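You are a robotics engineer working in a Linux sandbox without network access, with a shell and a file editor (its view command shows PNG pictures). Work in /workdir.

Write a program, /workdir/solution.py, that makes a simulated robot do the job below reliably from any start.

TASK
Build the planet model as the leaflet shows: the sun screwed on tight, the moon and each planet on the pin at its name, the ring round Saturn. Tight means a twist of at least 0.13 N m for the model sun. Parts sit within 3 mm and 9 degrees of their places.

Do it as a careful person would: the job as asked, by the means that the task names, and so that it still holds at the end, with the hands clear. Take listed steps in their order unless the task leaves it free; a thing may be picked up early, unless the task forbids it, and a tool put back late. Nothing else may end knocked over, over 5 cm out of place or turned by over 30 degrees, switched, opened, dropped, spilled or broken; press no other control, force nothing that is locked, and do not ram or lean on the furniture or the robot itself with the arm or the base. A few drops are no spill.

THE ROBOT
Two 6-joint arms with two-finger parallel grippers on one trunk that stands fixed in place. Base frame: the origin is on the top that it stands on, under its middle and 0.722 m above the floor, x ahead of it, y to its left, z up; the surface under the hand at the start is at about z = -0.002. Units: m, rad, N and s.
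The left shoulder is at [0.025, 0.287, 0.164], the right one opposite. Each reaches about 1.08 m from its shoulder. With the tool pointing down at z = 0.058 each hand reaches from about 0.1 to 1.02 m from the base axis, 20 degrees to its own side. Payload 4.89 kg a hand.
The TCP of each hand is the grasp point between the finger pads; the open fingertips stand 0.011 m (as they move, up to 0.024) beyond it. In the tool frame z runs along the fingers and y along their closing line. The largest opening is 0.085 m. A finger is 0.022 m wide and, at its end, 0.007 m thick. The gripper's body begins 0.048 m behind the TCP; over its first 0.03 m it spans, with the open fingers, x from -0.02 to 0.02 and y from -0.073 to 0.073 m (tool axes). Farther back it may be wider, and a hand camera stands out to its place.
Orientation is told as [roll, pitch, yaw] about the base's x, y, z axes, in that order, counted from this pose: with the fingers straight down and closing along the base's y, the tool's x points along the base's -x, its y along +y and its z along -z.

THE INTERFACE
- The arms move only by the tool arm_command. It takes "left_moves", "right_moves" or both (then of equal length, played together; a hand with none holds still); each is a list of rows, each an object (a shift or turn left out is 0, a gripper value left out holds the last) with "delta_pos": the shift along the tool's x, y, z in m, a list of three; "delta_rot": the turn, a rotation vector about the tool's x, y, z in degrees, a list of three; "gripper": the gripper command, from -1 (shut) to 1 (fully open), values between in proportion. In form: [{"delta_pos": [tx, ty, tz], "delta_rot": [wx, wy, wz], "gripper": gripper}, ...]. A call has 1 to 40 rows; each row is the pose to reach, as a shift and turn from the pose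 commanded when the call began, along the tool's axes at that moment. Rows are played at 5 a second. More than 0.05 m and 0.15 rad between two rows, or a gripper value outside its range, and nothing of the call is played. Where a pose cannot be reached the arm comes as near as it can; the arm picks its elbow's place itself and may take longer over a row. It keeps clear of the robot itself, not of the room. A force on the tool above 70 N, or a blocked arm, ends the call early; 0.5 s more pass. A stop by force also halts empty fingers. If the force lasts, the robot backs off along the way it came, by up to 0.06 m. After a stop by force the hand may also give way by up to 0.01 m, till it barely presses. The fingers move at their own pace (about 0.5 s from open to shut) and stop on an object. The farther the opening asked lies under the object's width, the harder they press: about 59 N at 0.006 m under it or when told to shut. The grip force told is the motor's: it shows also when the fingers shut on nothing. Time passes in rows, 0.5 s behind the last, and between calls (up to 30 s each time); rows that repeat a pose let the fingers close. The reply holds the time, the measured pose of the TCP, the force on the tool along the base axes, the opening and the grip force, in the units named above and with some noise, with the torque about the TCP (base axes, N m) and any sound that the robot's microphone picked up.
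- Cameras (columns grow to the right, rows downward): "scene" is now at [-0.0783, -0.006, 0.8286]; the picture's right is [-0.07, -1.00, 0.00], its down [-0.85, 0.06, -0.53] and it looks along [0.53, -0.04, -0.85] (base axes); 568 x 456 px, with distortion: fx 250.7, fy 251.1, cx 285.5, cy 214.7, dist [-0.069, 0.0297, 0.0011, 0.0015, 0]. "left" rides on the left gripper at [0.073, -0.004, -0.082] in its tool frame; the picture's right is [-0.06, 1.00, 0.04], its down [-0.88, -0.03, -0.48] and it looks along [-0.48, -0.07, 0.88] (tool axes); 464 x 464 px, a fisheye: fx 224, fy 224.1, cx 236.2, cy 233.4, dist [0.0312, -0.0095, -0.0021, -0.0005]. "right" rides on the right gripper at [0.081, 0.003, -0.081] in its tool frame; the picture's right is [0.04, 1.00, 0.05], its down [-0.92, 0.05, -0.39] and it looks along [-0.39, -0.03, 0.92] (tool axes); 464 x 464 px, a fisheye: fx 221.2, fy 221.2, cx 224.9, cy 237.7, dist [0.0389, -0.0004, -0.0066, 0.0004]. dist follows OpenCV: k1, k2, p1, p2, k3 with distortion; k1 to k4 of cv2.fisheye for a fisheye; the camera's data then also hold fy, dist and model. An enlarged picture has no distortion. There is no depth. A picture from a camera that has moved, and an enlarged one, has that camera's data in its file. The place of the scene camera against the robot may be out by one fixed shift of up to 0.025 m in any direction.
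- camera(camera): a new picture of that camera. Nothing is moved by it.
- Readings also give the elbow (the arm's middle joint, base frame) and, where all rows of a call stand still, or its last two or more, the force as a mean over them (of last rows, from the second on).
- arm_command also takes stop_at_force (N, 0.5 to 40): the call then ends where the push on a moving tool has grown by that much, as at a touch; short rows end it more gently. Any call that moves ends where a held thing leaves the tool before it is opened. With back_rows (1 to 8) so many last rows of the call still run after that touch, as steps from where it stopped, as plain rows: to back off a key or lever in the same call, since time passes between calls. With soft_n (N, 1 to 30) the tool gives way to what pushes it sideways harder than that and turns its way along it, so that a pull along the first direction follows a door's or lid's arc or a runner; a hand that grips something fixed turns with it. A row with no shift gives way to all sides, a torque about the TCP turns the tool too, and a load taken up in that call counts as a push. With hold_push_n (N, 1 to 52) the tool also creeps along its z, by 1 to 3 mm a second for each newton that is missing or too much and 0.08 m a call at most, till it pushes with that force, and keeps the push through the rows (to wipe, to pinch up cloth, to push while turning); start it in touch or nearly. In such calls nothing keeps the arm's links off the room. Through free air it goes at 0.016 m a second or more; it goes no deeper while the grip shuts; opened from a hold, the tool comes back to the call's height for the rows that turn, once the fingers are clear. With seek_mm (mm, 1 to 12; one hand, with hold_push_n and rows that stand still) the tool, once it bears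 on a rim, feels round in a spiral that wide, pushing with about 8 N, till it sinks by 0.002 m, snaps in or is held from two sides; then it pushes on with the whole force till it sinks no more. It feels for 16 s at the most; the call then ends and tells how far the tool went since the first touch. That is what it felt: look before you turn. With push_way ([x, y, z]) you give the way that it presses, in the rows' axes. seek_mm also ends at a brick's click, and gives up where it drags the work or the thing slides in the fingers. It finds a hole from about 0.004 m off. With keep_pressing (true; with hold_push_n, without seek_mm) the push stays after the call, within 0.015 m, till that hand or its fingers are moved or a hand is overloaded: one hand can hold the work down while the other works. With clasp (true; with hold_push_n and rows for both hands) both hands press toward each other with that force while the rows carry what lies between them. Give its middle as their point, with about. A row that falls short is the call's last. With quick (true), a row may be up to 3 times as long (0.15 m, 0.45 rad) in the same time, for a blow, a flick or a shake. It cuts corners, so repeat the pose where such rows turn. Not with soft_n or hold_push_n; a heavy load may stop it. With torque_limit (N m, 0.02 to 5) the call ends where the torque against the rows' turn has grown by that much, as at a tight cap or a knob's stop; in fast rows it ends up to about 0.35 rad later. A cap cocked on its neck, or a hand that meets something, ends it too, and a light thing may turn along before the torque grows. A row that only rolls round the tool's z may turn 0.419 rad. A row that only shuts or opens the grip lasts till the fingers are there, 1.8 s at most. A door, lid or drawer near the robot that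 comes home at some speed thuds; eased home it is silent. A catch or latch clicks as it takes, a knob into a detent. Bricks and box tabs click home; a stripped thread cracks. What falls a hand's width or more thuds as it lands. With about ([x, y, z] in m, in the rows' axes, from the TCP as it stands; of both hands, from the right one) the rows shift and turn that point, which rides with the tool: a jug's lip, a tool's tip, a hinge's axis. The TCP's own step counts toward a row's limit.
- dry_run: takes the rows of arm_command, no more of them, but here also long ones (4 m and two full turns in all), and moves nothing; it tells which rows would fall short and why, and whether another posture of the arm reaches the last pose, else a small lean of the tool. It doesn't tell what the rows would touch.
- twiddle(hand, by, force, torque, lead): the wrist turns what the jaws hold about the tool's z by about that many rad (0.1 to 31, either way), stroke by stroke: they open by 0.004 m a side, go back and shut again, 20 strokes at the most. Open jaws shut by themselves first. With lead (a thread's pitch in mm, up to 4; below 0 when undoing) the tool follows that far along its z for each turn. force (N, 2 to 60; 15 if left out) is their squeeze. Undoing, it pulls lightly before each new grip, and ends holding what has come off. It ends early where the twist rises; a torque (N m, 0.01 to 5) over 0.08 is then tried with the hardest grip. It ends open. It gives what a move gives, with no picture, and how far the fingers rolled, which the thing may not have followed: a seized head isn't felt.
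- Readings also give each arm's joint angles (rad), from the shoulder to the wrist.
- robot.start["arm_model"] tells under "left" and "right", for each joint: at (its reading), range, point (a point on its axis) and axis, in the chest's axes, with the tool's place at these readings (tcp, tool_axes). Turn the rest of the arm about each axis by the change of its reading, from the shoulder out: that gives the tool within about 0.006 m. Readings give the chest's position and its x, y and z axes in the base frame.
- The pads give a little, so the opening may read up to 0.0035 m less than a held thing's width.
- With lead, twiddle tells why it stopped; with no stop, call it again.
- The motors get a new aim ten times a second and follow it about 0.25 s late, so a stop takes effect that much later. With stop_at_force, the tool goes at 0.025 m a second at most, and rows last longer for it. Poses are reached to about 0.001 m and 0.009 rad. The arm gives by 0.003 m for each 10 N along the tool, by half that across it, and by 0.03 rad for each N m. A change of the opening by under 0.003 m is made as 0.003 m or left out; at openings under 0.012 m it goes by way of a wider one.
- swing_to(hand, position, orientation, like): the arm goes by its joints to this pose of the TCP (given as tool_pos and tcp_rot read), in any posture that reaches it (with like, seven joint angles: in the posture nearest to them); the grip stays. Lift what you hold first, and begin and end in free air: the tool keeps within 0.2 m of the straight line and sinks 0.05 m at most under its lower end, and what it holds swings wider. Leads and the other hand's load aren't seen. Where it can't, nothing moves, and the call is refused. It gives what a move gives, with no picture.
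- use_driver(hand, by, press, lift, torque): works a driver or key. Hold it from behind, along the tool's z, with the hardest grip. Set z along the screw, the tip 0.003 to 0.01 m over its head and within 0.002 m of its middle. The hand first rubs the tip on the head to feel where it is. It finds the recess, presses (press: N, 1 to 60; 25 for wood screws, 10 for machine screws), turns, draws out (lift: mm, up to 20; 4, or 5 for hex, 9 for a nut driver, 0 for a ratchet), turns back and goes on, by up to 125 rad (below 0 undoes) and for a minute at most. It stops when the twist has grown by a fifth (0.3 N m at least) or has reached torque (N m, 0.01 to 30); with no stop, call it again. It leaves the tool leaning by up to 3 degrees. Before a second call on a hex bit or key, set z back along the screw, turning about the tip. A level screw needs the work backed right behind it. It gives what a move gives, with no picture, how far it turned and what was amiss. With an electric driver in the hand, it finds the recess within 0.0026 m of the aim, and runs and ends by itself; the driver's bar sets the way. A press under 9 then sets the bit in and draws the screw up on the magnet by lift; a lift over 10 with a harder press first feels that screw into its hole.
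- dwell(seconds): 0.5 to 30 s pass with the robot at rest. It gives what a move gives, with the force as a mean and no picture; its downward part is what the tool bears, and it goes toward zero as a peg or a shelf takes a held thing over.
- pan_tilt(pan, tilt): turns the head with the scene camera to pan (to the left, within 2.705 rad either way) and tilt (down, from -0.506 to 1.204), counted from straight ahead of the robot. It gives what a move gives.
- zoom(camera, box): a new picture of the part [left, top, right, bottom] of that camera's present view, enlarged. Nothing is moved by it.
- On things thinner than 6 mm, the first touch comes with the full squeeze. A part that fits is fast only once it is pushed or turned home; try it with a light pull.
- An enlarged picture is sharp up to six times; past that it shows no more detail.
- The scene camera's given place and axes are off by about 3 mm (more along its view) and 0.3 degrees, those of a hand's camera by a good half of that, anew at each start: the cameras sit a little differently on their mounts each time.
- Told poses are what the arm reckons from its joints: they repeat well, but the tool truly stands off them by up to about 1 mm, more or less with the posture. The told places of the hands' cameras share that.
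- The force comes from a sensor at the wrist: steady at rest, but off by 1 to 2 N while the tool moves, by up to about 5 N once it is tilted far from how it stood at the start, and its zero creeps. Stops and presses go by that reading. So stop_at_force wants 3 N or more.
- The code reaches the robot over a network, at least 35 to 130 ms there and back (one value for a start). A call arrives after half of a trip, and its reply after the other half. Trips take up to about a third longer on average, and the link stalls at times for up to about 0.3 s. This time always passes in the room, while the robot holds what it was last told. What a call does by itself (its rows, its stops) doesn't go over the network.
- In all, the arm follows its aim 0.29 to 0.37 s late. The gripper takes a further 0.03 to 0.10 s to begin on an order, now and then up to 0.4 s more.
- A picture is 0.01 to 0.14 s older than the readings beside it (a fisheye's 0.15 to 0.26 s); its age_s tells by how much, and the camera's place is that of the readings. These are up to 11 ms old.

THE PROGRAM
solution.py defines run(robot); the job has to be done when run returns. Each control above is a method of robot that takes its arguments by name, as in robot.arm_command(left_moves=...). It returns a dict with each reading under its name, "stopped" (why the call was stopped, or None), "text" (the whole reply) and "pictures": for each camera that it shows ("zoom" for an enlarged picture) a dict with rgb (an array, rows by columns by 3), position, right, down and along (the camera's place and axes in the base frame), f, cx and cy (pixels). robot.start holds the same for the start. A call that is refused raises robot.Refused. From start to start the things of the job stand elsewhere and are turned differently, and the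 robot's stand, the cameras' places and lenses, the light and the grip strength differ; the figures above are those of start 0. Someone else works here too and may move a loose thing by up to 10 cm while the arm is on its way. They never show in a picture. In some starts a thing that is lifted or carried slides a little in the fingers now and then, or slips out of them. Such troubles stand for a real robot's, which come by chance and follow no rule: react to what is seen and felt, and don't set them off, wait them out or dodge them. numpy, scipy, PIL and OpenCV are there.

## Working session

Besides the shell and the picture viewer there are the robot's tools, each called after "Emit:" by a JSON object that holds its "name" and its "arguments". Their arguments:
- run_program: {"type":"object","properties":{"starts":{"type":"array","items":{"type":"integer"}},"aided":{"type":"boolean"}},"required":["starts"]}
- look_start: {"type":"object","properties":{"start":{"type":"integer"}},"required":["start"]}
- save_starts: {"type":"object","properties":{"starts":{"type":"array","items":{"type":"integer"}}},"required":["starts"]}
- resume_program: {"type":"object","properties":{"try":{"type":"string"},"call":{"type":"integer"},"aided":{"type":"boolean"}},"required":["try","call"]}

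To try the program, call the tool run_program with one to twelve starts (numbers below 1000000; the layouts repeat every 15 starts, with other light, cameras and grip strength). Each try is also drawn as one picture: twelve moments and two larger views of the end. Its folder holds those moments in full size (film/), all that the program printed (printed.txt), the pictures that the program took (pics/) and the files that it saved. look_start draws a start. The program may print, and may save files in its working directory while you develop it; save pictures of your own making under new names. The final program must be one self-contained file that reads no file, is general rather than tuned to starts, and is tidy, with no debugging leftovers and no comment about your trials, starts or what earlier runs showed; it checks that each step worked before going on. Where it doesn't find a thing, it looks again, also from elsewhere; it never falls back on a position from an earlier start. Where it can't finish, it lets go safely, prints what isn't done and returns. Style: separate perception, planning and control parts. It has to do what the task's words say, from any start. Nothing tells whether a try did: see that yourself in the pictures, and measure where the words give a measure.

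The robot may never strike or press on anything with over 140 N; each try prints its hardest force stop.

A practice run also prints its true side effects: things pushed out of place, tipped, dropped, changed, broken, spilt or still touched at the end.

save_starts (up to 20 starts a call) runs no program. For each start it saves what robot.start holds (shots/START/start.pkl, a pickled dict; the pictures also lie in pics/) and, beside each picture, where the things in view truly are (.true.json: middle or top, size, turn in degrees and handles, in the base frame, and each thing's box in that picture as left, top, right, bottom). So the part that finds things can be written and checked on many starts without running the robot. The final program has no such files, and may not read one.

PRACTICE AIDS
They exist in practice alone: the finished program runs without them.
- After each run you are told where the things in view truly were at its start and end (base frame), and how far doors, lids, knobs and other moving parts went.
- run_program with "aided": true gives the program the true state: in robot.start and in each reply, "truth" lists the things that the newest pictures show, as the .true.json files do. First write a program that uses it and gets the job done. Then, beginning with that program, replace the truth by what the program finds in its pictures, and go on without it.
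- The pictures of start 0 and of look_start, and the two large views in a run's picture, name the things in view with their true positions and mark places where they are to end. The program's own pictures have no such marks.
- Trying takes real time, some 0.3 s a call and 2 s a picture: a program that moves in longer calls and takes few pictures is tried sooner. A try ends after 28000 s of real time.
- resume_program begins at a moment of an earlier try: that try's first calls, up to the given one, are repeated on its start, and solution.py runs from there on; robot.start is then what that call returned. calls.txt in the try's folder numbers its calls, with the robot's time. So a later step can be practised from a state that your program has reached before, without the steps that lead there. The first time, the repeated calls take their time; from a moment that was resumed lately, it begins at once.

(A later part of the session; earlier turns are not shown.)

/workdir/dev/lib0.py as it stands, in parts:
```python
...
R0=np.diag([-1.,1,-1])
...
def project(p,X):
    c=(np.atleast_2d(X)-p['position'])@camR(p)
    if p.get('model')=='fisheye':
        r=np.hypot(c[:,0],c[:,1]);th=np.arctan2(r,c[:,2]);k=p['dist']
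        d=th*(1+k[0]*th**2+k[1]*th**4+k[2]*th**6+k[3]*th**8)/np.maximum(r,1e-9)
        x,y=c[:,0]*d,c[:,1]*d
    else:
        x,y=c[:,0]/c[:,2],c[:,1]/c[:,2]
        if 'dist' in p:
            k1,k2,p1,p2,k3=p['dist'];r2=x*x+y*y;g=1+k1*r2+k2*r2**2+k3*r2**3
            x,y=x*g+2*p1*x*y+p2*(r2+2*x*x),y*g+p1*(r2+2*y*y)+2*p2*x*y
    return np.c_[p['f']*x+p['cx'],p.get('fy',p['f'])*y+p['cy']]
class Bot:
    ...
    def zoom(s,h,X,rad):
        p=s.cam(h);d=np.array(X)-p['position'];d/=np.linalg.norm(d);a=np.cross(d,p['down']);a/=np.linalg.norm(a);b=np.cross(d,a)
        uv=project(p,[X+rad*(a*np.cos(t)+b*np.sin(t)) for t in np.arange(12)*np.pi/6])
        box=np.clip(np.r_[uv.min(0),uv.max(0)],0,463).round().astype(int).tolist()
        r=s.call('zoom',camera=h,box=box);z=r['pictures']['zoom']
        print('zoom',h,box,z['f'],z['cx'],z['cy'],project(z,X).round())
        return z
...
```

View /workdir/pics/a.png

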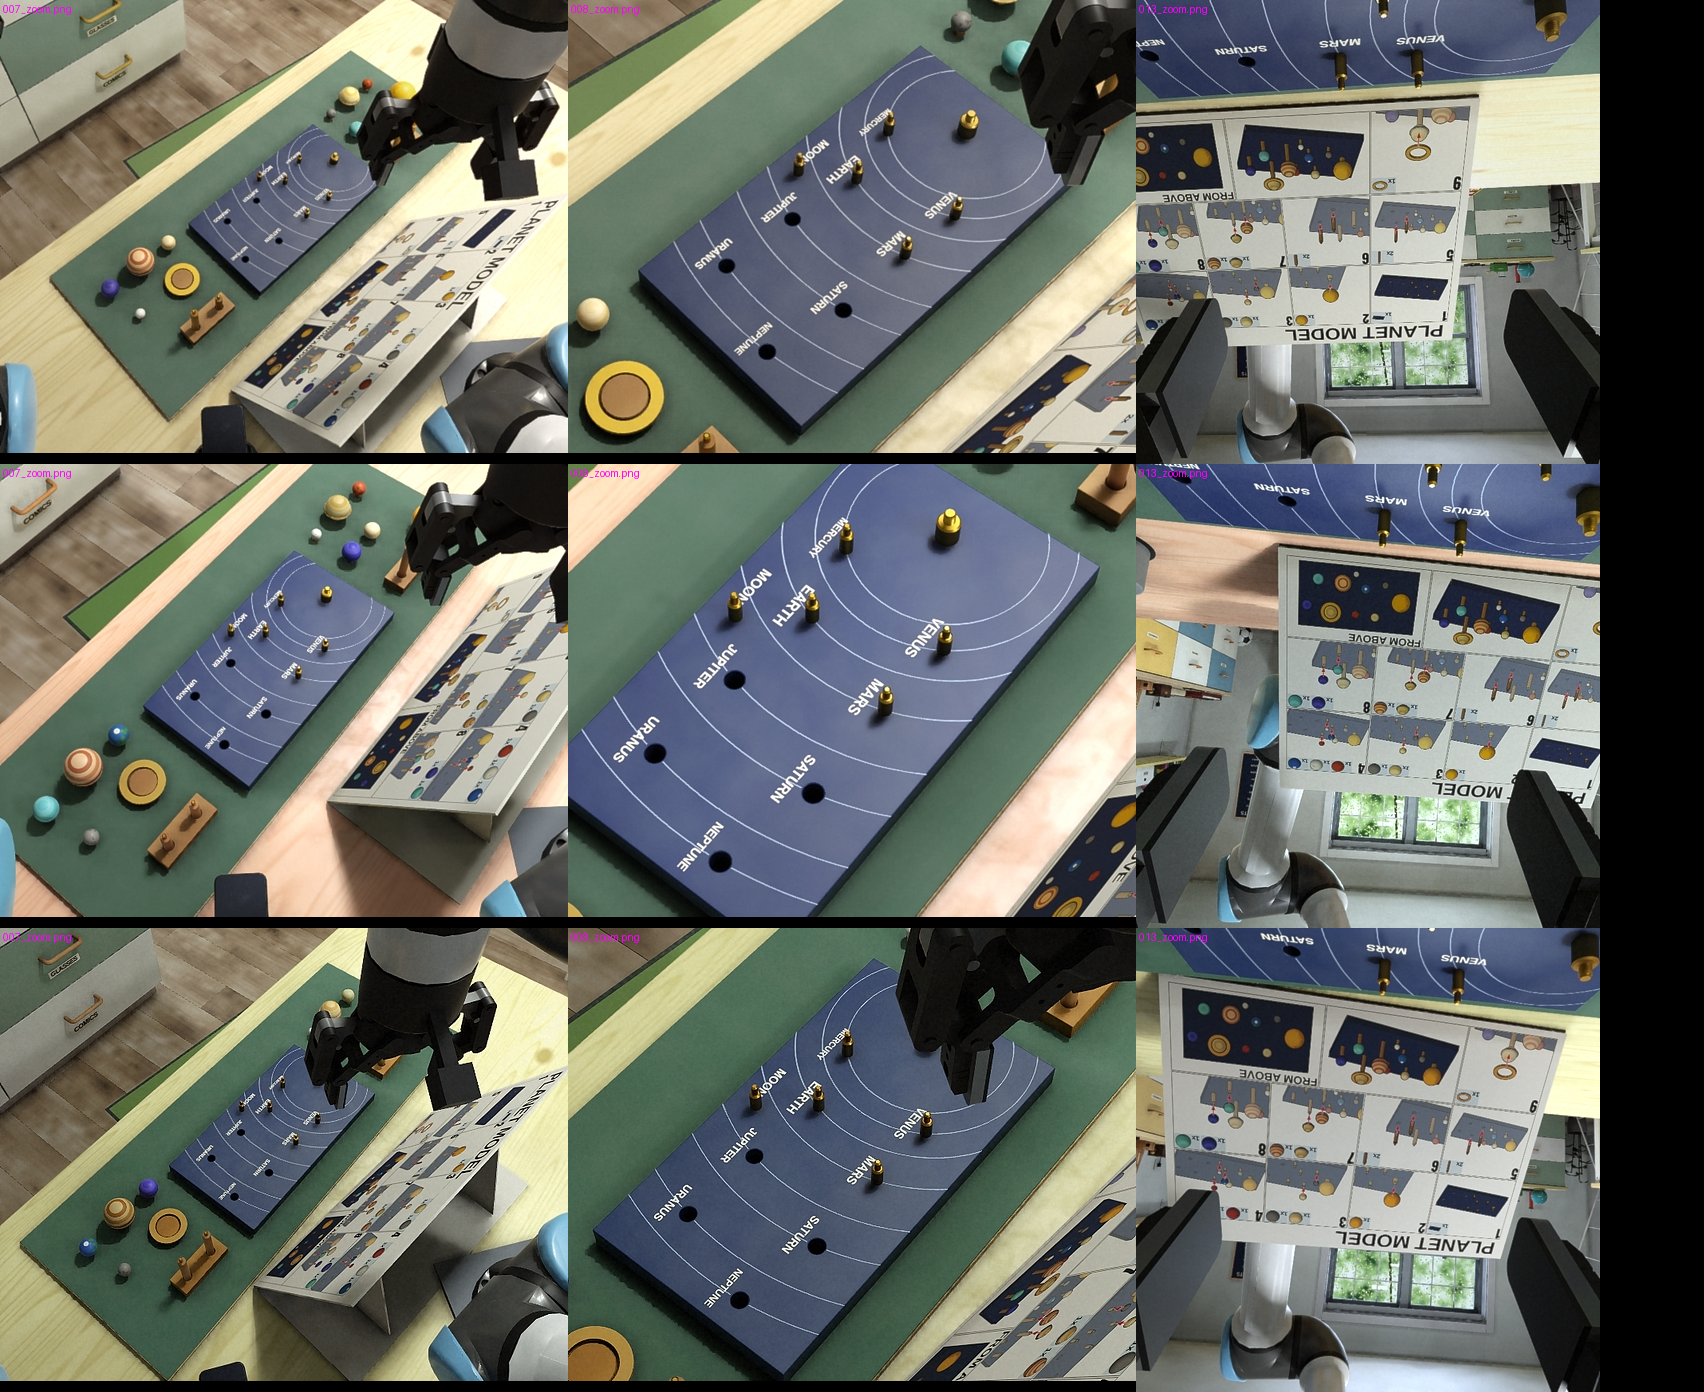

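Emit:
{"name": "run_program", "arguments": {"starts": [1,2,3,4,5,6,7,8,9,11,14], "aided": true}}

```text
start 1: the program ran to its end; ended at 11 s after 11 calls; force stops 0; side effects: none; picture: runs/006_start1/film.png
truly, at the start (base frame, m): model mercury middle [0.23, 0.123, 0.014], turned 36.0 degrees; model venus middle [0.629, -0.311, 0.017], turned 70.0 degrees; model earth middle [0.354, 0.083, 0.018], turned 11.0 degrees; model moon middle [0.64, -0.228, 0.013], turned 151.0 degrees; model mars middle [0.716, -0.311, 0.016], turned -155.0 degrees; long rod middle [0.206, 0.034, 0.043], turned 139.0 degrees; model jupiter middle [0.314, 0.126, 0.028], turned 136.0 degrees; long rod middle [0.239, -0.002, 0.043], turned 108.0 degrees; model saturn middle [0.676, -0.268, 0.024], turned -99.0 degrees; planet ring middle [0.291, 0.057, 0.009], turned -61.0 degrees; short rod middle [0.545, -0.335, 0.03], turned 112.0 degrees; model uranus middle [0.593, -0.271, 0.02], turned -33.0 degrees; short rod middle [0.578, -0.371, 0.03], turned -91.0 degrees; model neptune middle [0.271, 0.173, 0.02], turned 41.0 degrees; model sun middle [0.661, -0.381, 0.024], turned 56.0 degrees; leaflet middle [0.29, -0.386, 0.123], turned 133.0 degrees
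truly, at the end (base frame, m): model mercury middle [0.23, 0.123, 0.014], turned 36.0 degrees; model venus middle [0.629, -0.311, 0.017], turned 70.0 degrees; model earth middle [0.354, 0.083, 0.018], turned 11.0 degrees; model moon middle [0.64, -0.228, 0.013], turned 151.0 degrees; long rod middle [0.206, 0.034, 0.043], turned 139.0 degrees; model jupiter middle [0.314, 0.126, 0.028], turned 136.0 degrees; long rod middle [0.239, -0.002, 0.043], turned 108.0 degrees; model saturn middle [0.676, -0.268, 0.024], turned -99.0 degrees; planet ring middle [0.291, 0.057, 0.009], turned -61.0 degrees; short rod middle [0.545, -0.335, 0.03], turned 112.0 degrees; model uranus middle [0.593, -0.271, 0.02], turned -33.0 degrees; short rod middle [0.578, -0.371, 0.03], turned -91.0 degrees; model neptune middle [0.271, 0.173, 0.02], turned 41.0 degrees; model sun middle [0.661, -0.381, 0.024], turned 56.0 degrees; planet model base middle [0.435, -0.129, 0.022], turned 133.0 degrees; green work board middle [0.453, -0.112, 0.003], turned 133.0 degrees
 5.4 [0.1997, -0.2007, 0.4195] [0.002, -0.003, 0.0] F [-0.2, 0.1, -0.8] T [-0.01, -0.03, 0.0] w 0.085 0.0 None
[0.461, -0.604, 0.0, 1.789, 1.189, 1.569, 0.461]
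zoom left [141, 119, 340, 318] 385.0 205.8 265.0 [[223. 242.]]

start 2: the program ran to its end; ended at 12 s after 11 calls; force stops 0; side effects: none; picture: runs/006_start2/film.png
truly, at the start (base frame, m): model mercury middle [0.301, 0.116, 0.019], turned -8.0 degrees; model venus middle [0.67, -0.346, 0.023], turned -161.0 degrees; model earth middle [0.422, 0.067, 0.024], turned -95.0 degrees; model moon middle [0.686, -0.264, 0.018], turned 165.0 degrees; model mars middle [0.757, -0.352, 0.021], turned 60.0 degrees; long rod middle [0.584, -0.364, 0.049], turned -36.0 degrees; model jupiter middle [0.385, 0.114, 0.033], turned 96.0 degrees; long rod middle [0.301, -0.01, 0.049], turned -88.0 degrees; model saturn middle [0.72, -0.306, 0.029], turned 129.0 degrees; planet ring middle [0.358, 0.047, 0.014], turned 136.0 degrees; short rod middle [0.27, 0.028, 0.035], turned 141.0 degrees; model uranus middle [0.636, -0.304, 0.026], turned 44.0 degrees; short rod middle [0.615, -0.403, 0.035], turned -167.0 degrees; model neptune middle [0.345, 0.164, 0.025], turned -91.0 degrees; model sun middle [0.664, -0.427, 0.029], turned 74.0 degrees; leaflet middle [0.271, -0.337, 0.128], turned 137.0 degrees
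truly, at the end (base frame, m): model mercury middle [0.301, 0.116, 0.019], turned -8.0 degrees; model venus middle [0.67, -0.346, 0.023], turned -161.0 degrees; model earth middle [0.422, 0.067, 0.024], turned -95.0 degrees; model moon middle [0.686, -0.264, 0.018], turned 165.0 degrees; model mars middle [0.757, -0.352, 0.021], turned 60.0 degrees; long rod middle [0.584, -0.364, 0.049], turned -36.0 degrees; model jupiter middle [0.385, 0.114, 0.033], turned 96.0 degrees; long rod middle [0.301, -0.01, 0.049], turned -88.0 degrees; model saturn middle [0.72, -0.306, 0.029], turned 129.0 degrees; planet ring middle [0.358, 0.047, 0.014], turned 136.0 degrees; short rod middle [0.27, 0.028, 0.035], turned 141.0 degrees; model uranus middle [0.636, -0.304, 0.026], turned 44.0 degrees; short rod middle [0.615, -0.403, 0.035], turned -167.0 degrees; model neptune middle [0.345, 0.164, 0.025], turned -91.0 degrees; model sun middle [0.664, -0.427, 0.029], turned 74.0 degrees; planet model base middle [0.489, -0.15, 0.027], turned 129.0 degrees
 5.6 [0.1999, -0.1997, 0.4197] [0.002, -0.002, 0.0] F [0.3, 0.3, -0.3] T [-0.03, 0.03, -0.01] w 0.0852 0.0 None
[0.464, -0.6, 0.0, 1.787, 1.19, 1.571, 0.464]
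zoom left [128, 114, 338, 323] 399.5 233.3 241.3 [[232. 233.]]

start 3: the program ran to its end; ended at 11 s after 11 calls; force stops 0; side effects: none; picture: runs/006_start3/film.png
truly, at the start (base frame, m): model mercury middle [0.207, 0.142, 0.019], turned -22.0 degrees; model venus middle [0.642, -0.237, 0.022], turned -49.0 degrees; model earth middle [0.331, 0.117, 0.023], turned -101.0 degrees; model moon middle [0.643, -0.155, 0.017], turned 5.0 degrees; model mars middle [0.726, -0.227, 0.02], turned -52.0 degrees; long rod middle [0.192, 0.053, 0.047], turned -133.0 degrees; model jupiter middle [0.683, -0.19, 0.032], turned -129.0 degrees; long rod middle [0.229, 0.021, 0.047], turned -131.0 degrees; model saturn middle [0.288, 0.155, 0.028], turned 60.0 degrees; planet ring middle [0.273, 0.086, 0.013], turned 135.0 degrees; short rod middle [0.562, -0.269, 0.034], turned 163.0 degrees; model uranus middle [0.241, 0.196, 0.024], turned -172.0 degrees; short rod middle [0.599, -0.301, 0.034], turned -85.0 degrees; model neptune middle [0.602, -0.202, 0.024], turned -119.0 degrees; model sun middle [0.682, -0.316, 0.028], turned -111.0 degrees; leaflet middle [0.18, -0.216, 0.128], turned 137.0 degrees
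truly, at the end (base frame, m): model mercury middle [0.207, 0.142, 0.019], turned -22.0 degrees; model venus middle [0.642, -0.237, 0.022], turned -49.0 degrees; model earth middle [0.331, 0.117, 0.023], turned -101.0 degrees; model moon middle [0.643, -0.155, 0.017], turned 5.0 degrees; model mars middle [0.726, -0.227, 0.02], turned -52.0 degrees; long rod middle [0.192, 0.053, 0.047], turned -133.0 degrees; model jupiter middle [0.683, -0.19, 0.032], turned -129.0 degrees; long rod middle [0.229, 0.021, 0.047], turned -131.0 degrees; model saturn middle [0.288, 0.155, 0.028], turned 60.0 degrees; planet ring middle [0.273, 0.086, 0.013], turned 135.0 degrees; short rod middle [0.562, -0.269, 0.034], turned 163.0 degrees; model uranus middle [0.241, 0.196, 0.024], turned -172.0 degrees; short rod middle [0.599, -0.301, 0.034], turned -85.0 degrees; model neptune middle [0.602, -0.202, 0.024], turned -119.0 degrees; model sun middle [0.682, -0.316, 0.028], turned -111.0 degrees; planet model base middle [0.433, -0.081, 0.026], turned 139.0 degrees
 5.9 [0.1999, -0.2003, 0.4197] [-0.002, -0.004, 0.0] F [-0.1, 0.0, -0.6] T [-0.01, -0.02, 0.01] w 0.0852 0.1 None
[0.466, -0.6, 0.0, 1.787, 1.189, 1.574, 0.466]
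zoom left [120, 137, 316, 334] 395.5 251.0 257.3 [[237. 239.]]

start 4: the program ran to its end; ended at 11 s after 11 calls; force stops 0; side effects: none; picture: runs/006_start4/film.png
truly, at the start (base frame, m): model mercury middle [0.153, 0.155, 0.019], turned 113.0 degrees; model venus middle [0.588, -0.228, 0.022], turned -21.0 degrees; model earth middle [0.278, 0.129, 0.023], turned -158.0 degrees; model moon middle [0.589, -0.146, 0.018], turned 32.0 degrees; model mars middle [0.673, -0.219, 0.021], turned 168.0 degrees; long rod middle [0.508, -0.26, 0.048], turned -61.0 degrees; model jupiter middle [0.234, 0.167, 0.032], turned 139.0 degrees; long rod middle [0.544, -0.292, 0.048], turned -132.0 degrees; model saturn middle [0.629, -0.181, 0.028], turned 139.0 degrees; planet ring middle [0.218, 0.097, 0.014], turned 126.0 degrees; short rod middle [0.138, 0.065, 0.035], turned -149.0 degrees; model uranus middle [0.187, 0.209, 0.025], turned 160.0 degrees; short rod middle [0.174, 0.034, 0.035], turned 15.0 degrees; model neptune middle [0.548, -0.193, 0.025], turned 178.0 degrees; model sun middle [0.629, -0.318, 0.029], turned -95.0 degrees; leaflet middle [0.269, -0.292, 0.128], turned 135.0 degrees
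truly, at the end (base frame, m): model mercury middle [0.153, 0.155, 0.019], turned 113.0 degrees; model venus middle [0.588, -0.228, 0.022], turned -21.0 degrees; model earth middle [0.278, 0.129, 0.023], turned -158.0 degrees; model moon middle [0.589, -0.146, 0.018], turned 32.0 degrees; model mars middle [0.673, -0.219, 0.021], turned 168.0 degrees; long rod middle [0.508, -0.26, 0.048], turned -61.0 degrees; model jupiter middle [0.234, 0.167, 0.032], turned 139.0 degrees; long rod middle [0.544, -0.292, 0.048], turned -132.0 degrees; model saturn middle [0.629, -0.181, 0.028], turned 139.0 degrees; planet ring middle [0.218, 0.097, 0.014], turned 126.0 degrees; short rod middle [0.138, 0.065, 0.035], turned -149.0 degrees; model uranus middle [0.187, 0.209, 0.025], turned 160.0 degrees; short rod middle [0.174, 0.034, 0.035], turned 15.0 degrees; model neptune middle [0.548, -0.193, 0.025], turned 178.0 degrees; model sun middle [0.629, -0.318, 0.029], turned -95.0 degrees; planet model base middle [0.379, -0.07, 0.027], turned 139.0 degrees
 5.6 [0.1997, -0.2004, 0.4198] [0.0, -0.003, 0.0] F [0.0, 0.2, -0.4] T [-0.01, 0.02, -0.01] w 0.0851 0.0 None
[0.466, -0.602, 0.0, 1.787, 1.189, 1.573, 0.466]
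zoom left [114, 110, 333, 330] 394.6 229.9 232.8 [[232. 233.]]

start 5: the program ran to its end; ended at 12 s after 11 calls; force stops 0; side effects: none; picture: runs/006_start5/film.png
truly, at the start (base frame, m): model mercury middle [0.311, 0.083, 0.015], turned 146.0 degrees; model venus middle [0.423, 0.032, 0.018], turned -72.0 degrees; model earth middle [0.638, -0.37, 0.019], turned 6.0 degrees; model moon middle [0.657, -0.293, 0.013], turned -56.0 degrees; model mars middle [0.719, -0.38, 0.016], turned 3.0 degrees; long rod middle [0.555, -0.383, 0.042], turned -107.0 degrees; model jupiter middle [0.39, 0.077, 0.027], turned 53.0 degrees; long rod middle [0.278, 0.002, 0.042], turned 28.0 degrees; model saturn middle [0.687, -0.334, 0.023], turned 126.0 degrees; planet ring middle [0.36, 0.015, 0.01], turned 149.0 degrees; short rod middle [0.305, -0.036, 0.03], turned -72.0 degrees; model uranus middle [0.608, -0.328, 0.02], turned -170.0 degrees; short rod middle [0.583, -0.421, 0.03], turned -92.0 degrees; model neptune middle [0.355, 0.126, 0.02], turned -155.0 degrees; model sun middle [0.642, -0.424, 0.024], turned -13.0 degrees; leaflet middle [0.225, -0.318, 0.124], turned 118.0 degrees
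truly, at the end (base frame, m): model mercury middle [0.311, 0.083, 0.015], turned 146.0 degrees; model venus middle [0.423, 0.032, 0.018], turned -72.0 degrees; model earth middle [0.638, -0.37, 0.019], turned 6.0 degrees; model moon middle [0.657, -0.293, 0.013], turned -56.0 degrees; long rod middle [0.555, -0.383, 0.042], turned -107.0 degrees; model jupiter middle [0.39, 0.077, 0.027], turned 53.0 degrees; long rod middle [0.278, 0.002, 0.042], turned 28.0 degrees; model saturn middle [0.687, -0.334, 0.023], turned 126.0 degrees; planet ring middle [0.36, 0.015, 0.01], turned 149.0 degrees; short rod middle [0.305, -0.036, 0.03], turned -72.0 degrees; model uranus middle [0.608, -0.328, 0.02], turned -170.0 degrees; short rod middle [0.583, -0.421, 0.03], turned -92.0 degrees; model neptune middle [0.355, 0.126, 0.02], turned -155.0 degrees; model sun middle [0.642, -0.424, 0.024], turned -13.0 degrees; planet model base middle [0.476, -0.177, 0.022], turned 126.0 degrees; green work board middle [0.494, -0.163, 0.003], turned 126.0 degrees
 5.2 [0.1997, -0.2002, 0.4196] [-0.002, -0.002, 0.0] F [-0.4, -0.4, 1.0] T [0.08, -0.04, -0.02] w 0.085 0.0 None
[0.466, -0.6, 0.0, 1.787, 1.189, 1.574, 0.468]
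zoom left [145, 130, 357, 343] 394.0 203.8 252.1 [[223. 238.]]

start 6: the program ran to its end; ended at 11 s after 11 calls; force stops 0; side effects: none; picture: runs/006_start6/film.png
truly, at the start (base frame, m): model mercury middle [0.214, 0.105, 0.02], turned 31.0 degrees; model venus middle [0.335, 0.083, 0.023], turned -25.0 degrees; model earth middle [0.246, 0.157, 0.024], turned -35.0 degrees; model moon middle [0.642, -0.171, 0.019], turned 175.0 degrees; model mars middle [0.724, -0.239, 0.022], turned -103.0 degrees; long rod middle [0.603, -0.313, 0.048], turned 78.0 degrees; model jupiter middle [0.292, 0.119, 0.033], turned 58.0 degrees; long rod middle [0.239, -0.011, 0.048], turned 149.0 degrees; model saturn middle [0.682, -0.204, 0.029], turned -6.0 degrees; planet ring middle [0.279, 0.052, 0.015], turned 136.0 degrees; short rod middle [0.567, -0.284, 0.035], turned 123.0 degrees; model uranus middle [0.604, -0.217, 0.026], turned 151.0 degrees; short rod middle [0.203, 0.018, 0.035], turned -167.0 degrees; model neptune middle [0.643, -0.25, 0.026], turned 92.0 degrees; model sun middle [0.685, -0.306, 0.03], turned 122.0 degrees; leaflet middle [0.239, -0.267, 0.13], turned 140.0 degrees
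truly, at the end (base frame, m): model mercury middle [0.214, 0.105, 0.02], turned 31.0 degrees; model venus middle [0.335, 0.083, 0.023], turned -25.0 degrees; model earth middle [0.246, 0.157, 0.024], turned -35.0 degrees; model moon middle [0.642, -0.171, 0.019], turned 175.0 degrees; model mars middle [0.724, -0.239, 0.022], turned -103.0 degrees; long rod middle [0.603, -0.313, 0.048], turned 78.0 degrees; model jupiter middle [0.292, 0.119, 0.033], turned 58.0 degrees; long rod middle [0.239, -0.011, 0.048], turned 149.0 degrees; model saturn middle [0.682, -0.204, 0.029], turned -6.0 degrees; planet ring middle [0.279, 0.052, 0.015], turned 136.0 degrees; short rod middle [0.567, -0.284, 0.035], turned 123.0 degrees; model uranus middle [0.604, -0.217, 0.026], turned 151.0 degrees; short rod middle [0.203, 0.018, 0.035], turned -167.0 degrees; model neptune middle [0.643, -0.25, 0.026], turned 92.0 degrees; model sun middle [0.685, -0.306, 0.03], turned 122.0 degrees; planet model base middle [0.438, -0.105, 0.028], turned 140.0 degrees
 5.1 [0.2003, -0.2003, 0.4198] [0.002, -0.003, 0.0] F [0.0, 0.2, 0.0] T [-0.03, 0.0, -0.01] w 0.0852 0.1 None
[0.463, -0.602, 0.0, 1.789, 1.19, 1.571, 0.463]
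zoom left [135, 133, 357, 355] 374.2 192.3 198.2 [[218. 220.]]

start 7: the program ran to its end; ended at 11 s after 11 calls; force stops 0; side effects: none; picture: runs/006_start7/film.png
truly, at the start (base frame, m): model mercury middle [0.299, 0.097, 0.013], turned 66.0 degrees; model venus middle [0.654, -0.341, 0.016], turned 154.0 degrees; model earth middle [0.415, 0.052, 0.017], turned 81.0 degrees; model moon middle [0.669, -0.262, 0.012], turned -2.0 degrees; model mars middle [0.737, -0.346, 0.015], turned 119.0 degrees; long rod middle [0.602, -0.395, 0.041], turned -29.0 degrees; model jupiter middle [0.379, 0.096, 0.026], turned -93.0 degrees; long rod middle [0.27, 0.013, 0.041], turned -3.0 degrees; model saturn middle [0.702, -0.302, 0.022], turned 129.0 degrees; planet ring middle [0.351, 0.032, 0.008], turned 108.0 degrees; short rod middle [0.3, -0.023, 0.028], turned -12.0 degrees; model uranus middle [0.341, 0.143, 0.019], turned 129.0 degrees; short rod middle [0.572, -0.359, 0.028], turned 177.0 degrees; model neptune middle [0.622, -0.301, 0.019], turned -34.0 degrees; model sun middle [0.671, -0.436, 0.023], turned -60.0 degrees; leaflet middle [0.249, -0.343, 0.123], turned 125.0 degrees
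truly, at the end (base frame, m): model mercury middle [0.299, 0.097, 0.013], turned 66.0 degrees; model venus middle [0.654, -0.341, 0.016], turned 154.0 degrees; model earth middle [0.415, 0.052, 0.017], turned 81.0 degrees; model moon middle [0.669, -0.262, 0.012], turned -2.0 degrees; model mars middle [0.737, -0.346, 0.015], turned 119.0 degrees; long rod middle [0.602, -0.395, 0.041], turned -29.0 degrees; model jupiter middle [0.379, 0.096, 0.026], turned -93.0 degrees; long rod middle [0.27, 0.013, 0.041], turned -3.0 degrees; model saturn middle [0.702, -0.302, 0.022], turned 129.0 degrees; planet ring middle [0.351, 0.032, 0.008], turned 108.0 degrees; short rod middle [0.3, -0.023, 0.028], turned -12.0 degrees; model uranus middle [0.341, 0.143, 0.019], turned 129.0 degrees; short rod middle [0.572, -0.359, 0.028], turned 177.0 degrees; model neptune middle [0.622, -0.301, 0.019], turned -34.0 degrees; model sun middle [0.671, -0.436, 0.023], turned -60.0 degrees; planet model base middle [0.48, -0.155, 0.021], turned 129.0 degrees
 5.2 [0.2001, -0.2003, 0.4201] [0.002, 0.0, -0.002] F [0.2, -0.1, 0.2] T [0.0, 0.06, 0.0] w 0.0853 0.3 None
[0.463, -0.6, 0.0, 1.785, 1.187, 1.571, 0.464]
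zoom left [104, 112, 318, 326] 388.0 262.8 263.1 [[242. 241.]]

start 8: the program ran to its end; ended at 12 s after 11 calls; force stops 0; side effects: none; picture: runs/006_start8/film.png
truly, at the start (base frame, m): model mercury middle [0.244, 0.147, 0.016], turned 134.0 degrees; model venus middle [0.598, -0.245, 0.019], turned -139.0 degrees; model earth middle [0.634, -0.285, 0.02], turned 59.0 degrees; model moon middle [0.645, -0.203, 0.015], turned 142.0 degrees; model mars middle [0.719, -0.286, 0.018], turned 39.0 degrees; long rod middle [0.55, -0.308, 0.045], turned -76.0 degrees; model jupiter middle [0.326, 0.149, 0.03], turned 132.0 degrees; long rod middle [0.219, 0.059, 0.045], turned 100.0 degrees; model saturn middle [0.68, -0.243, 0.026], turned 132.0 degrees; planet ring middle [0.303, 0.082, 0.011], turned 122.0 degrees; short rod middle [0.251, 0.023, 0.032], turned -131.0 degrees; model uranus middle [0.284, 0.196, 0.022], turned 168.0 degrees; short rod middle [0.582, -0.344, 0.032], turned -51.0 degrees; model neptune middle [0.365, 0.106, 0.022], turned 162.0 degrees; model sun middle [0.639, -0.349, 0.026], turned -168.0 degrees; leaflet middle [0.269, -0.338, 0.125], turned 134.0 degrees
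truly, at the end (base frame, m): model mercury middle [0.244, 0.147, 0.016], turned 134.0 degrees; model venus middle [0.598, -0.245, 0.019], turned -139.0 degrees; model earth middle [0.634, -0.285, 0.02], turned 59.0 degrees; model moon middle [0.645, -0.203, 0.015], turned 142.0 degrees; model mars middle [0.719, -0.286, 0.018], turned 39.0 degrees; long rod middle [0.55, -0.308, 0.045], turned -76.0 degrees; model jupiter middle [0.326, 0.149, 0.03], turned 132.0 degrees; long rod middle [0.219, 0.059, 0.045], turned 100.0 degrees; model saturn middle [0.68, -0.243, 0.026], turned 132.0 degrees; planet ring middle [0.303, 0.082, 0.011], turned 122.0 degrees; short rod middle [0.251, 0.023, 0.032], turned -131.0 degrees; model uranus middle [0.284, 0.196, 0.022], turned 168.0 degrees; short rod middle [0.582, -0.344, 0.032], turned -51.0 degrees; model neptune middle [0.365, 0.106, 0.022], turned 162.0 degrees; model sun middle [0.639, -0.349, 0.026], turned -168.0 degrees; planet model base middle [0.444, -0.104, 0.024], turned 132.0 degrees
 5.6 [0.1998, -0.2006, 0.4197] [0.004, -0.004, 0.0] F [0.6, 0.0, -0.2] T [0.01, 0.08, -0.01] w 0.0852 0.0 None
[0.461, -0.604, 0.0, 1.789, 1.189, 1.569, 0.461]
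zoom left [129, 146, 334, 351] 393.2 235.2 192.0 [[234. 222.]]

start 9: the program ran to its end; ended at 12 s after 11 calls; force stops 0; side effects: none; picture: runs/006_start9/film.png
truly, at the start (base frame, m): model mercury middle [0.623, -0.172, 0.022], turned -16.0 degrees; model venus middle [0.701, -0.249, 0.025], turned -24.0 degrees; model earth middle [0.331, 0.115, 0.026], turned -145.0 degrees; model moon middle [0.21, 0.148, 0.021], turned 144.0 degrees; model mars middle [0.617, -0.253, 0.024], turned 1.0 degrees; long rod middle [0.537, -0.281, 0.05], turned 148.0 degrees; model jupiter middle [0.29, 0.155, 0.035], turned 135.0 degrees; long rod middle [0.224, 0.027, 0.05], turned -54.0 degrees; model saturn middle [0.661, -0.209, 0.031], turned 135.0 degrees; planet ring middle [0.27, 0.088, 0.017], turned 129.0 degrees; short rod middle [0.19, 0.06, 0.037], turned 124.0 degrees; model uranus middle [0.246, 0.199, 0.028], turned 29.0 degrees; short rod middle [0.57, -0.314, 0.037], turned -64.0 degrees; model neptune middle [0.58, -0.217, 0.028], turned 5.0 degrees; model sun middle [0.646, -0.34, 0.032], turned 27.0 degrees; leaflet middle [0.2, -0.256, 0.131], turned 139.0 degrees
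truly, at the end (base frame, m): model mercury middle [0.623, -0.172, 0.022], turned -16.0 degrees; model venus middle [0.701, -0.249, 0.025], turned -24.0 degrees; model earth middle [0.331, 0.115, 0.026], turned -145.0 degrees; model moon middle [0.21, 0.148, 0.021], turned 144.0 degrees; model mars middle [0.617, -0.253, 0.024], turned 1.0 degrees; long rod middle [0.537, -0.281, 0.05], turned 148.0 degrees; model jupiter middle [0.29, 0.155, 0.035], turned 135.0 degrees; long rod middle [0.224, 0.027, 0.05], turned -54.0 degrees; model saturn middle [0.661, -0.209, 0.031], turned 135.0 degrees; planet ring middle [0.27, 0.088, 0.017], turned 129.0 degrees; short rod middle [0.19, 0.06, 0.037], turned 124.0 degrees; model uranus middle [0.246, 0.199, 0.028], turned 29.0 degrees; short rod middle [0.57, -0.314, 0.037], turned -64.0 degrees; model neptune middle [0.58, -0.217, 0.028], turned 5.0 degrees; model sun middle [0.646, -0.34, 0.032], turned 27.0 degrees; planet model base middle [0.42, -0.086, 0.03], turned 135.0 degrees
 6.2 [0.2001, -0.2002, 0.4203] [-0.002, -0.003, 0.0] F [0.1, -0.5, -0.4] T [0.09, 0.02, 0.0] w 0.0853 0.1 None
[0.468, -0.6, 0.0, 1.785, 1.189, 1.574, 0.468]
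zoom left [113, 137, 332, 357] 387.7 248.1 198.0 [[238. 223.]]

start 11: the program ran to its end; ended at 12 s after 11 calls; force stops 0; side effects: none; picture: runs/006_start11/film.png
truly, at the start (base frame, m): model mercury middle [0.256, 0.133, 0.017], turned -8.0 degrees; model venus middle [0.712, -0.282, 0.02], turned -67.0 degrees; model earth middle [0.373, 0.094, 0.021], turned -13.0 degrees; model moon middle [0.641, -0.203, 0.015], turned -179.0 degrees; model mars middle [0.63, -0.281, 0.018], turned -129.0 degrees; long rod middle [0.55, -0.303, 0.044], turned 34.0 degrees; model jupiter middle [0.675, -0.241, 0.03], turned -86.0 degrees; long rod middle [0.232, 0.049, 0.044], turned -39.0 degrees; model saturn middle [0.335, 0.136, 0.026], turned -115.0 degrees; planet ring middle [0.314, 0.07, 0.012], turned -32.0 degrees; short rod middle [0.581, -0.338, 0.032], turned 118.0 degrees; model uranus middle [0.295, 0.181, 0.023], turned 110.0 degrees; short rod middle [0.263, 0.014, 0.032], turned 133.0 degrees; model neptune middle [0.596, -0.243, 0.022], turned 45.0 degrees; model sun middle [0.639, -0.349, 0.026], turned -17.0 degrees; leaflet middle [0.225, -0.286, 0.127], turned 119.0 degrees
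truly, at the end (base frame, m): model mercury middle [0.256, 0.133, 0.017], turned -8.0 degrees; model venus middle [0.712, -0.282, 0.02], turned -67.0 degrees; model earth middle [0.373, 0.094, 0.021], turned -13.0 degrees; model moon middle [0.641, -0.203, 0.015], turned -179.0 degrees; model mars middle [0.63, -0.281, 0.018], turned -129.0 degrees; long rod middle [0.55, -0.303, 0.044], turned 34.0 degrees; model jupiter middle [0.675, -0.241, 0.03], turned -86.0 degrees; long rod middle [0.232, 0.049, 0.044], turned -39.0 degrees; model saturn middle [0.335, 0.136, 0.026], turned -115.0 degrees; planet ring middle [0.314, 0.07, 0.012], turned -32.0 degrees; short rod middle [0.581, -0.338, 0.032], turned 118.0 degrees; model uranus middle [0.295, 0.181, 0.023], turned 110.0 degrees; short rod middle [0.263, 0.014, 0.032], turned 133.0 degrees; model neptune middle [0.596, -0.243, 0.022], turned 45.0 degrees; model sun middle [0.639, -0.349, 0.026], turned -17.0 degrees; planet model base middle [0.448, -0.107, 0.024], turned 132.0 degrees
 6.1 [0.2001, -0.2008, 0.4195] [-0.003, -0.005, 0.0] F [0.1, 0.3, 0.4] T [-0.03, 0.01, -0.02] w 0.0852 0.0 None
[0.466, -0.602, 0.0, 1.789, 1.19, 1.576, 0.466]
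zoom left [144, 145, 348, 350] 390.1 229.2 190.9 [[232. 221.]]

start 14: the program ran to its end; ended at 11 s after 11 calls; force stops 0; side effects: none; picture: runs/006_start14/film.png
truly, at the start (base frame, m): model mercury middle [0.629, -0.222, 0.014], turned 8.0 degrees; model venus middle [0.272, 0.178, 0.017], turned -116.0 degrees; model earth middle [0.617, -0.303, 0.018], turned -110.0 degrees; model moon middle [0.232, 0.129, 0.012], turned -40.0 degrees; model mars middle [0.703, -0.305, 0.015], turned -47.0 degrees; long rod middle [0.534, -0.326, 0.042], turned -72.0 degrees; model jupiter middle [0.314, 0.132, 0.027], turned 132.0 degrees; long rod middle [0.238, 0.006, 0.042], turned -166.0 degrees; model saturn middle [0.664, -0.261, 0.023], turned 172.0 degrees; planet ring middle [0.291, 0.064, 0.008], turned 134.0 degrees; short rod middle [0.206, 0.042, 0.029], turned 33.0 degrees; model uranus middle [0.582, -0.263, 0.02], turned 178.0 degrees; short rod middle [0.566, -0.362, 0.029], turned -176.0 degrees; model neptune middle [0.352, 0.088, 0.019], turned -71.0 degrees; model sun middle [0.635, -0.351, 0.023], turned 165.0 degrees; leaflet middle [0.23, -0.314, 0.123], turned 124.0 degrees
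truly, at the end (base frame, m): model mercury middle [0.629, -0.222, 0.014], turned 8.0 degrees; model venus middle [0.272, 0.178, 0.017], turned -116.0 degrees; model earth middle [0.617, -0.303, 0.018], turned -110.0 degrees; model moon middle [0.232, 0.129, 0.012], turned -40.0 degrees; model mars middle [0.703, -0.305, 0.015], turned -47.0 degrees; long rod middle [0.534, -0.326, 0.042], turned -72.0 degrees; model jupiter middle [0.314, 0.132, 0.027], turned 132.0 degrees; long rod middle [0.238, 0.006, 0.042], turned -166.0 degrees; model saturn middle [0.664, -0.261, 0.023], turned 172.0 degrees; planet ring middle [0.291, 0.064, 0.008], turned 134.0 degrees; short rod middle [0.206, 0.042, 0.029], turned 33.0 degrees; model uranus middle [0.582, -0.263, 0.02], turned 178.0 degrees; short rod middle [0.566, -0.362, 0.029], turned -176.0 degrees; model neptune middle [0.352, 0.088, 0.019], turned -71.0 degrees; model sun middle [0.635, -0.351, 0.023], turned 165.0 degrees; planet model base middle [0.429, -0.121, 0.022], turned 132.0 degrees
 5.2 [0.1995, -0.1999, 0.4199] [0.002, -0.005, 0.0] F [0.1, 0.2, 0.7] T [-0.04, 0.01, 0.01] w 0.0853 0.1 None
[0.468, -0.604, 0.0, 1.789, 1.19, 1.573, 0.468]
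zoom left [143, 151, 347, 356] 383.9 201.6 194.7 [[222. 220.]]
```

```bash
cd /workdir; mkdir -p lay; for s in $(seq 0 14); do d=$(ls -d runs/00[56]_start$s); cp $d/truth.json lay/$s.json; ln -sfn ../$d/pics lay/p$s; done
cat > dev/ut.py <<'E'
import json,glob,numpy as np,cv2,sys
sys.path.insert(0,'/workdir/dev')
from PIL import Image
from lib0 import project,camR,down,R0,Rot
def load(f):
    p=json.load(open(f.replace('.png','.json')))
    for k in('position','right','down','along','dist'):
        if k in p:p[k]=np.array(p[k],float)
    p['rgb']=np.array(Image.open(f).convert('RGB'));return p
def lay(s):
    return json.load(open(f'/workdir/lay/{s%15}.json'))
def get(s,n): return [t for t in lay(s) if t['name']==n][0]
def frame(t):
    a=np.radians(t['yaw']);return np.array([t['centre'][0],t['centre'][1],t['foot_top_z'][0]]),np.array([np.cos(a),np.sin(a),0]),np.array([-np.sin(a),np.cos(a),0])
def ortho(p,o,ex,ey,w,h):
    x,y=np.meshgrid(np.arange(w),np.arange(h))
    uv=project(p,o+x.reshape(-1,1)*ex+y.reshape(-1,1)*ey).astype(np.float32).reshape(h,w,2)
    return cv2.remap(p['rgb'],uv[...,0],uv[...,1],cv2.INTER_CUBIC)
def tile(ims,cols,out):
    h=max(i.shape[0] for i in ims);w=max(i.shape[1] for i in ims)
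    W=np.zeros((h*((len(ims)+cols-1)//cols),w*cols,3),np.uint8)
    for k,i in enumerate(ims):
        if i.ndim==2:i=np.dstack([i]*3)
        W[h*(k//cols):h*(k//cols)+i.shape[0],w*(k%cols):w*(k%cols)+i.shape[1]]=i
    Image.fromarray(W).save(out)
E
python3 -c "
import sys;sys.path.insert(0,'dev')
from ut import *
A=[];B=[]
for s in range(15):
    fs=sorted(glob.glob(f'lay/p{s}/*zoom.png'))
    t=get(s,'planet model base');o,u,v=frame(t);k=t['size'][0]/0.32
    print(s,t['size'],k)
    A.append(ortho(load(fs[1]),o+k*(-0.18*u+0.11*v+np.array([0,0,0.018])),k*0.0007*u,-k*0.0007*v,520,320))
    t=get(s,'leaflet');o,u,v=frame(t);w=v*np.cos(1.08)+np.array([0,0,np.sin(1.08)])
    B.append(ortho(load(sorted(glob.glob(f'lay/p{s}/*left.png'))[-1]),o-0.0965*v-0.23*u+0.31*w,0.0012*u,-0.0012*w,385,270))
tile(A,3,'pics/a.png');tile(B,4,'pics/b.png')
"
```

```text
0 [0.311, 0.17, 0.044] 0.9718749999999999
1 [0.324, 0.177, 0.046] 1.0125
2 [0.325, 0.177, 0.046] 1.015625
3 [0.317, 0.173, 0.045] 0.990625
4 [0.319, 0.174, 0.045] 0.996875
5 [0.307, 0.168, 0.044] 0.959375
6 [0.306, 0.167, 0.044] 0.9562499999999999
7 [0.31, 0.169, 0.044] 0.96875
8 [0.32, 0.174, 0.046] 1.0
9 [0.315, 0.172, 0.045] 0.984375
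10 [0.323, 0.176, 0.046] 1.009375
11 [0.307, 0.167, 0.044] 0.959375
12 [0.319, 0.174, 0.045] 0.996875
13 [0.329, 0.18, 0.047] 1.028125
14 [0.319, 0.174, 0.045] 0.996875
```

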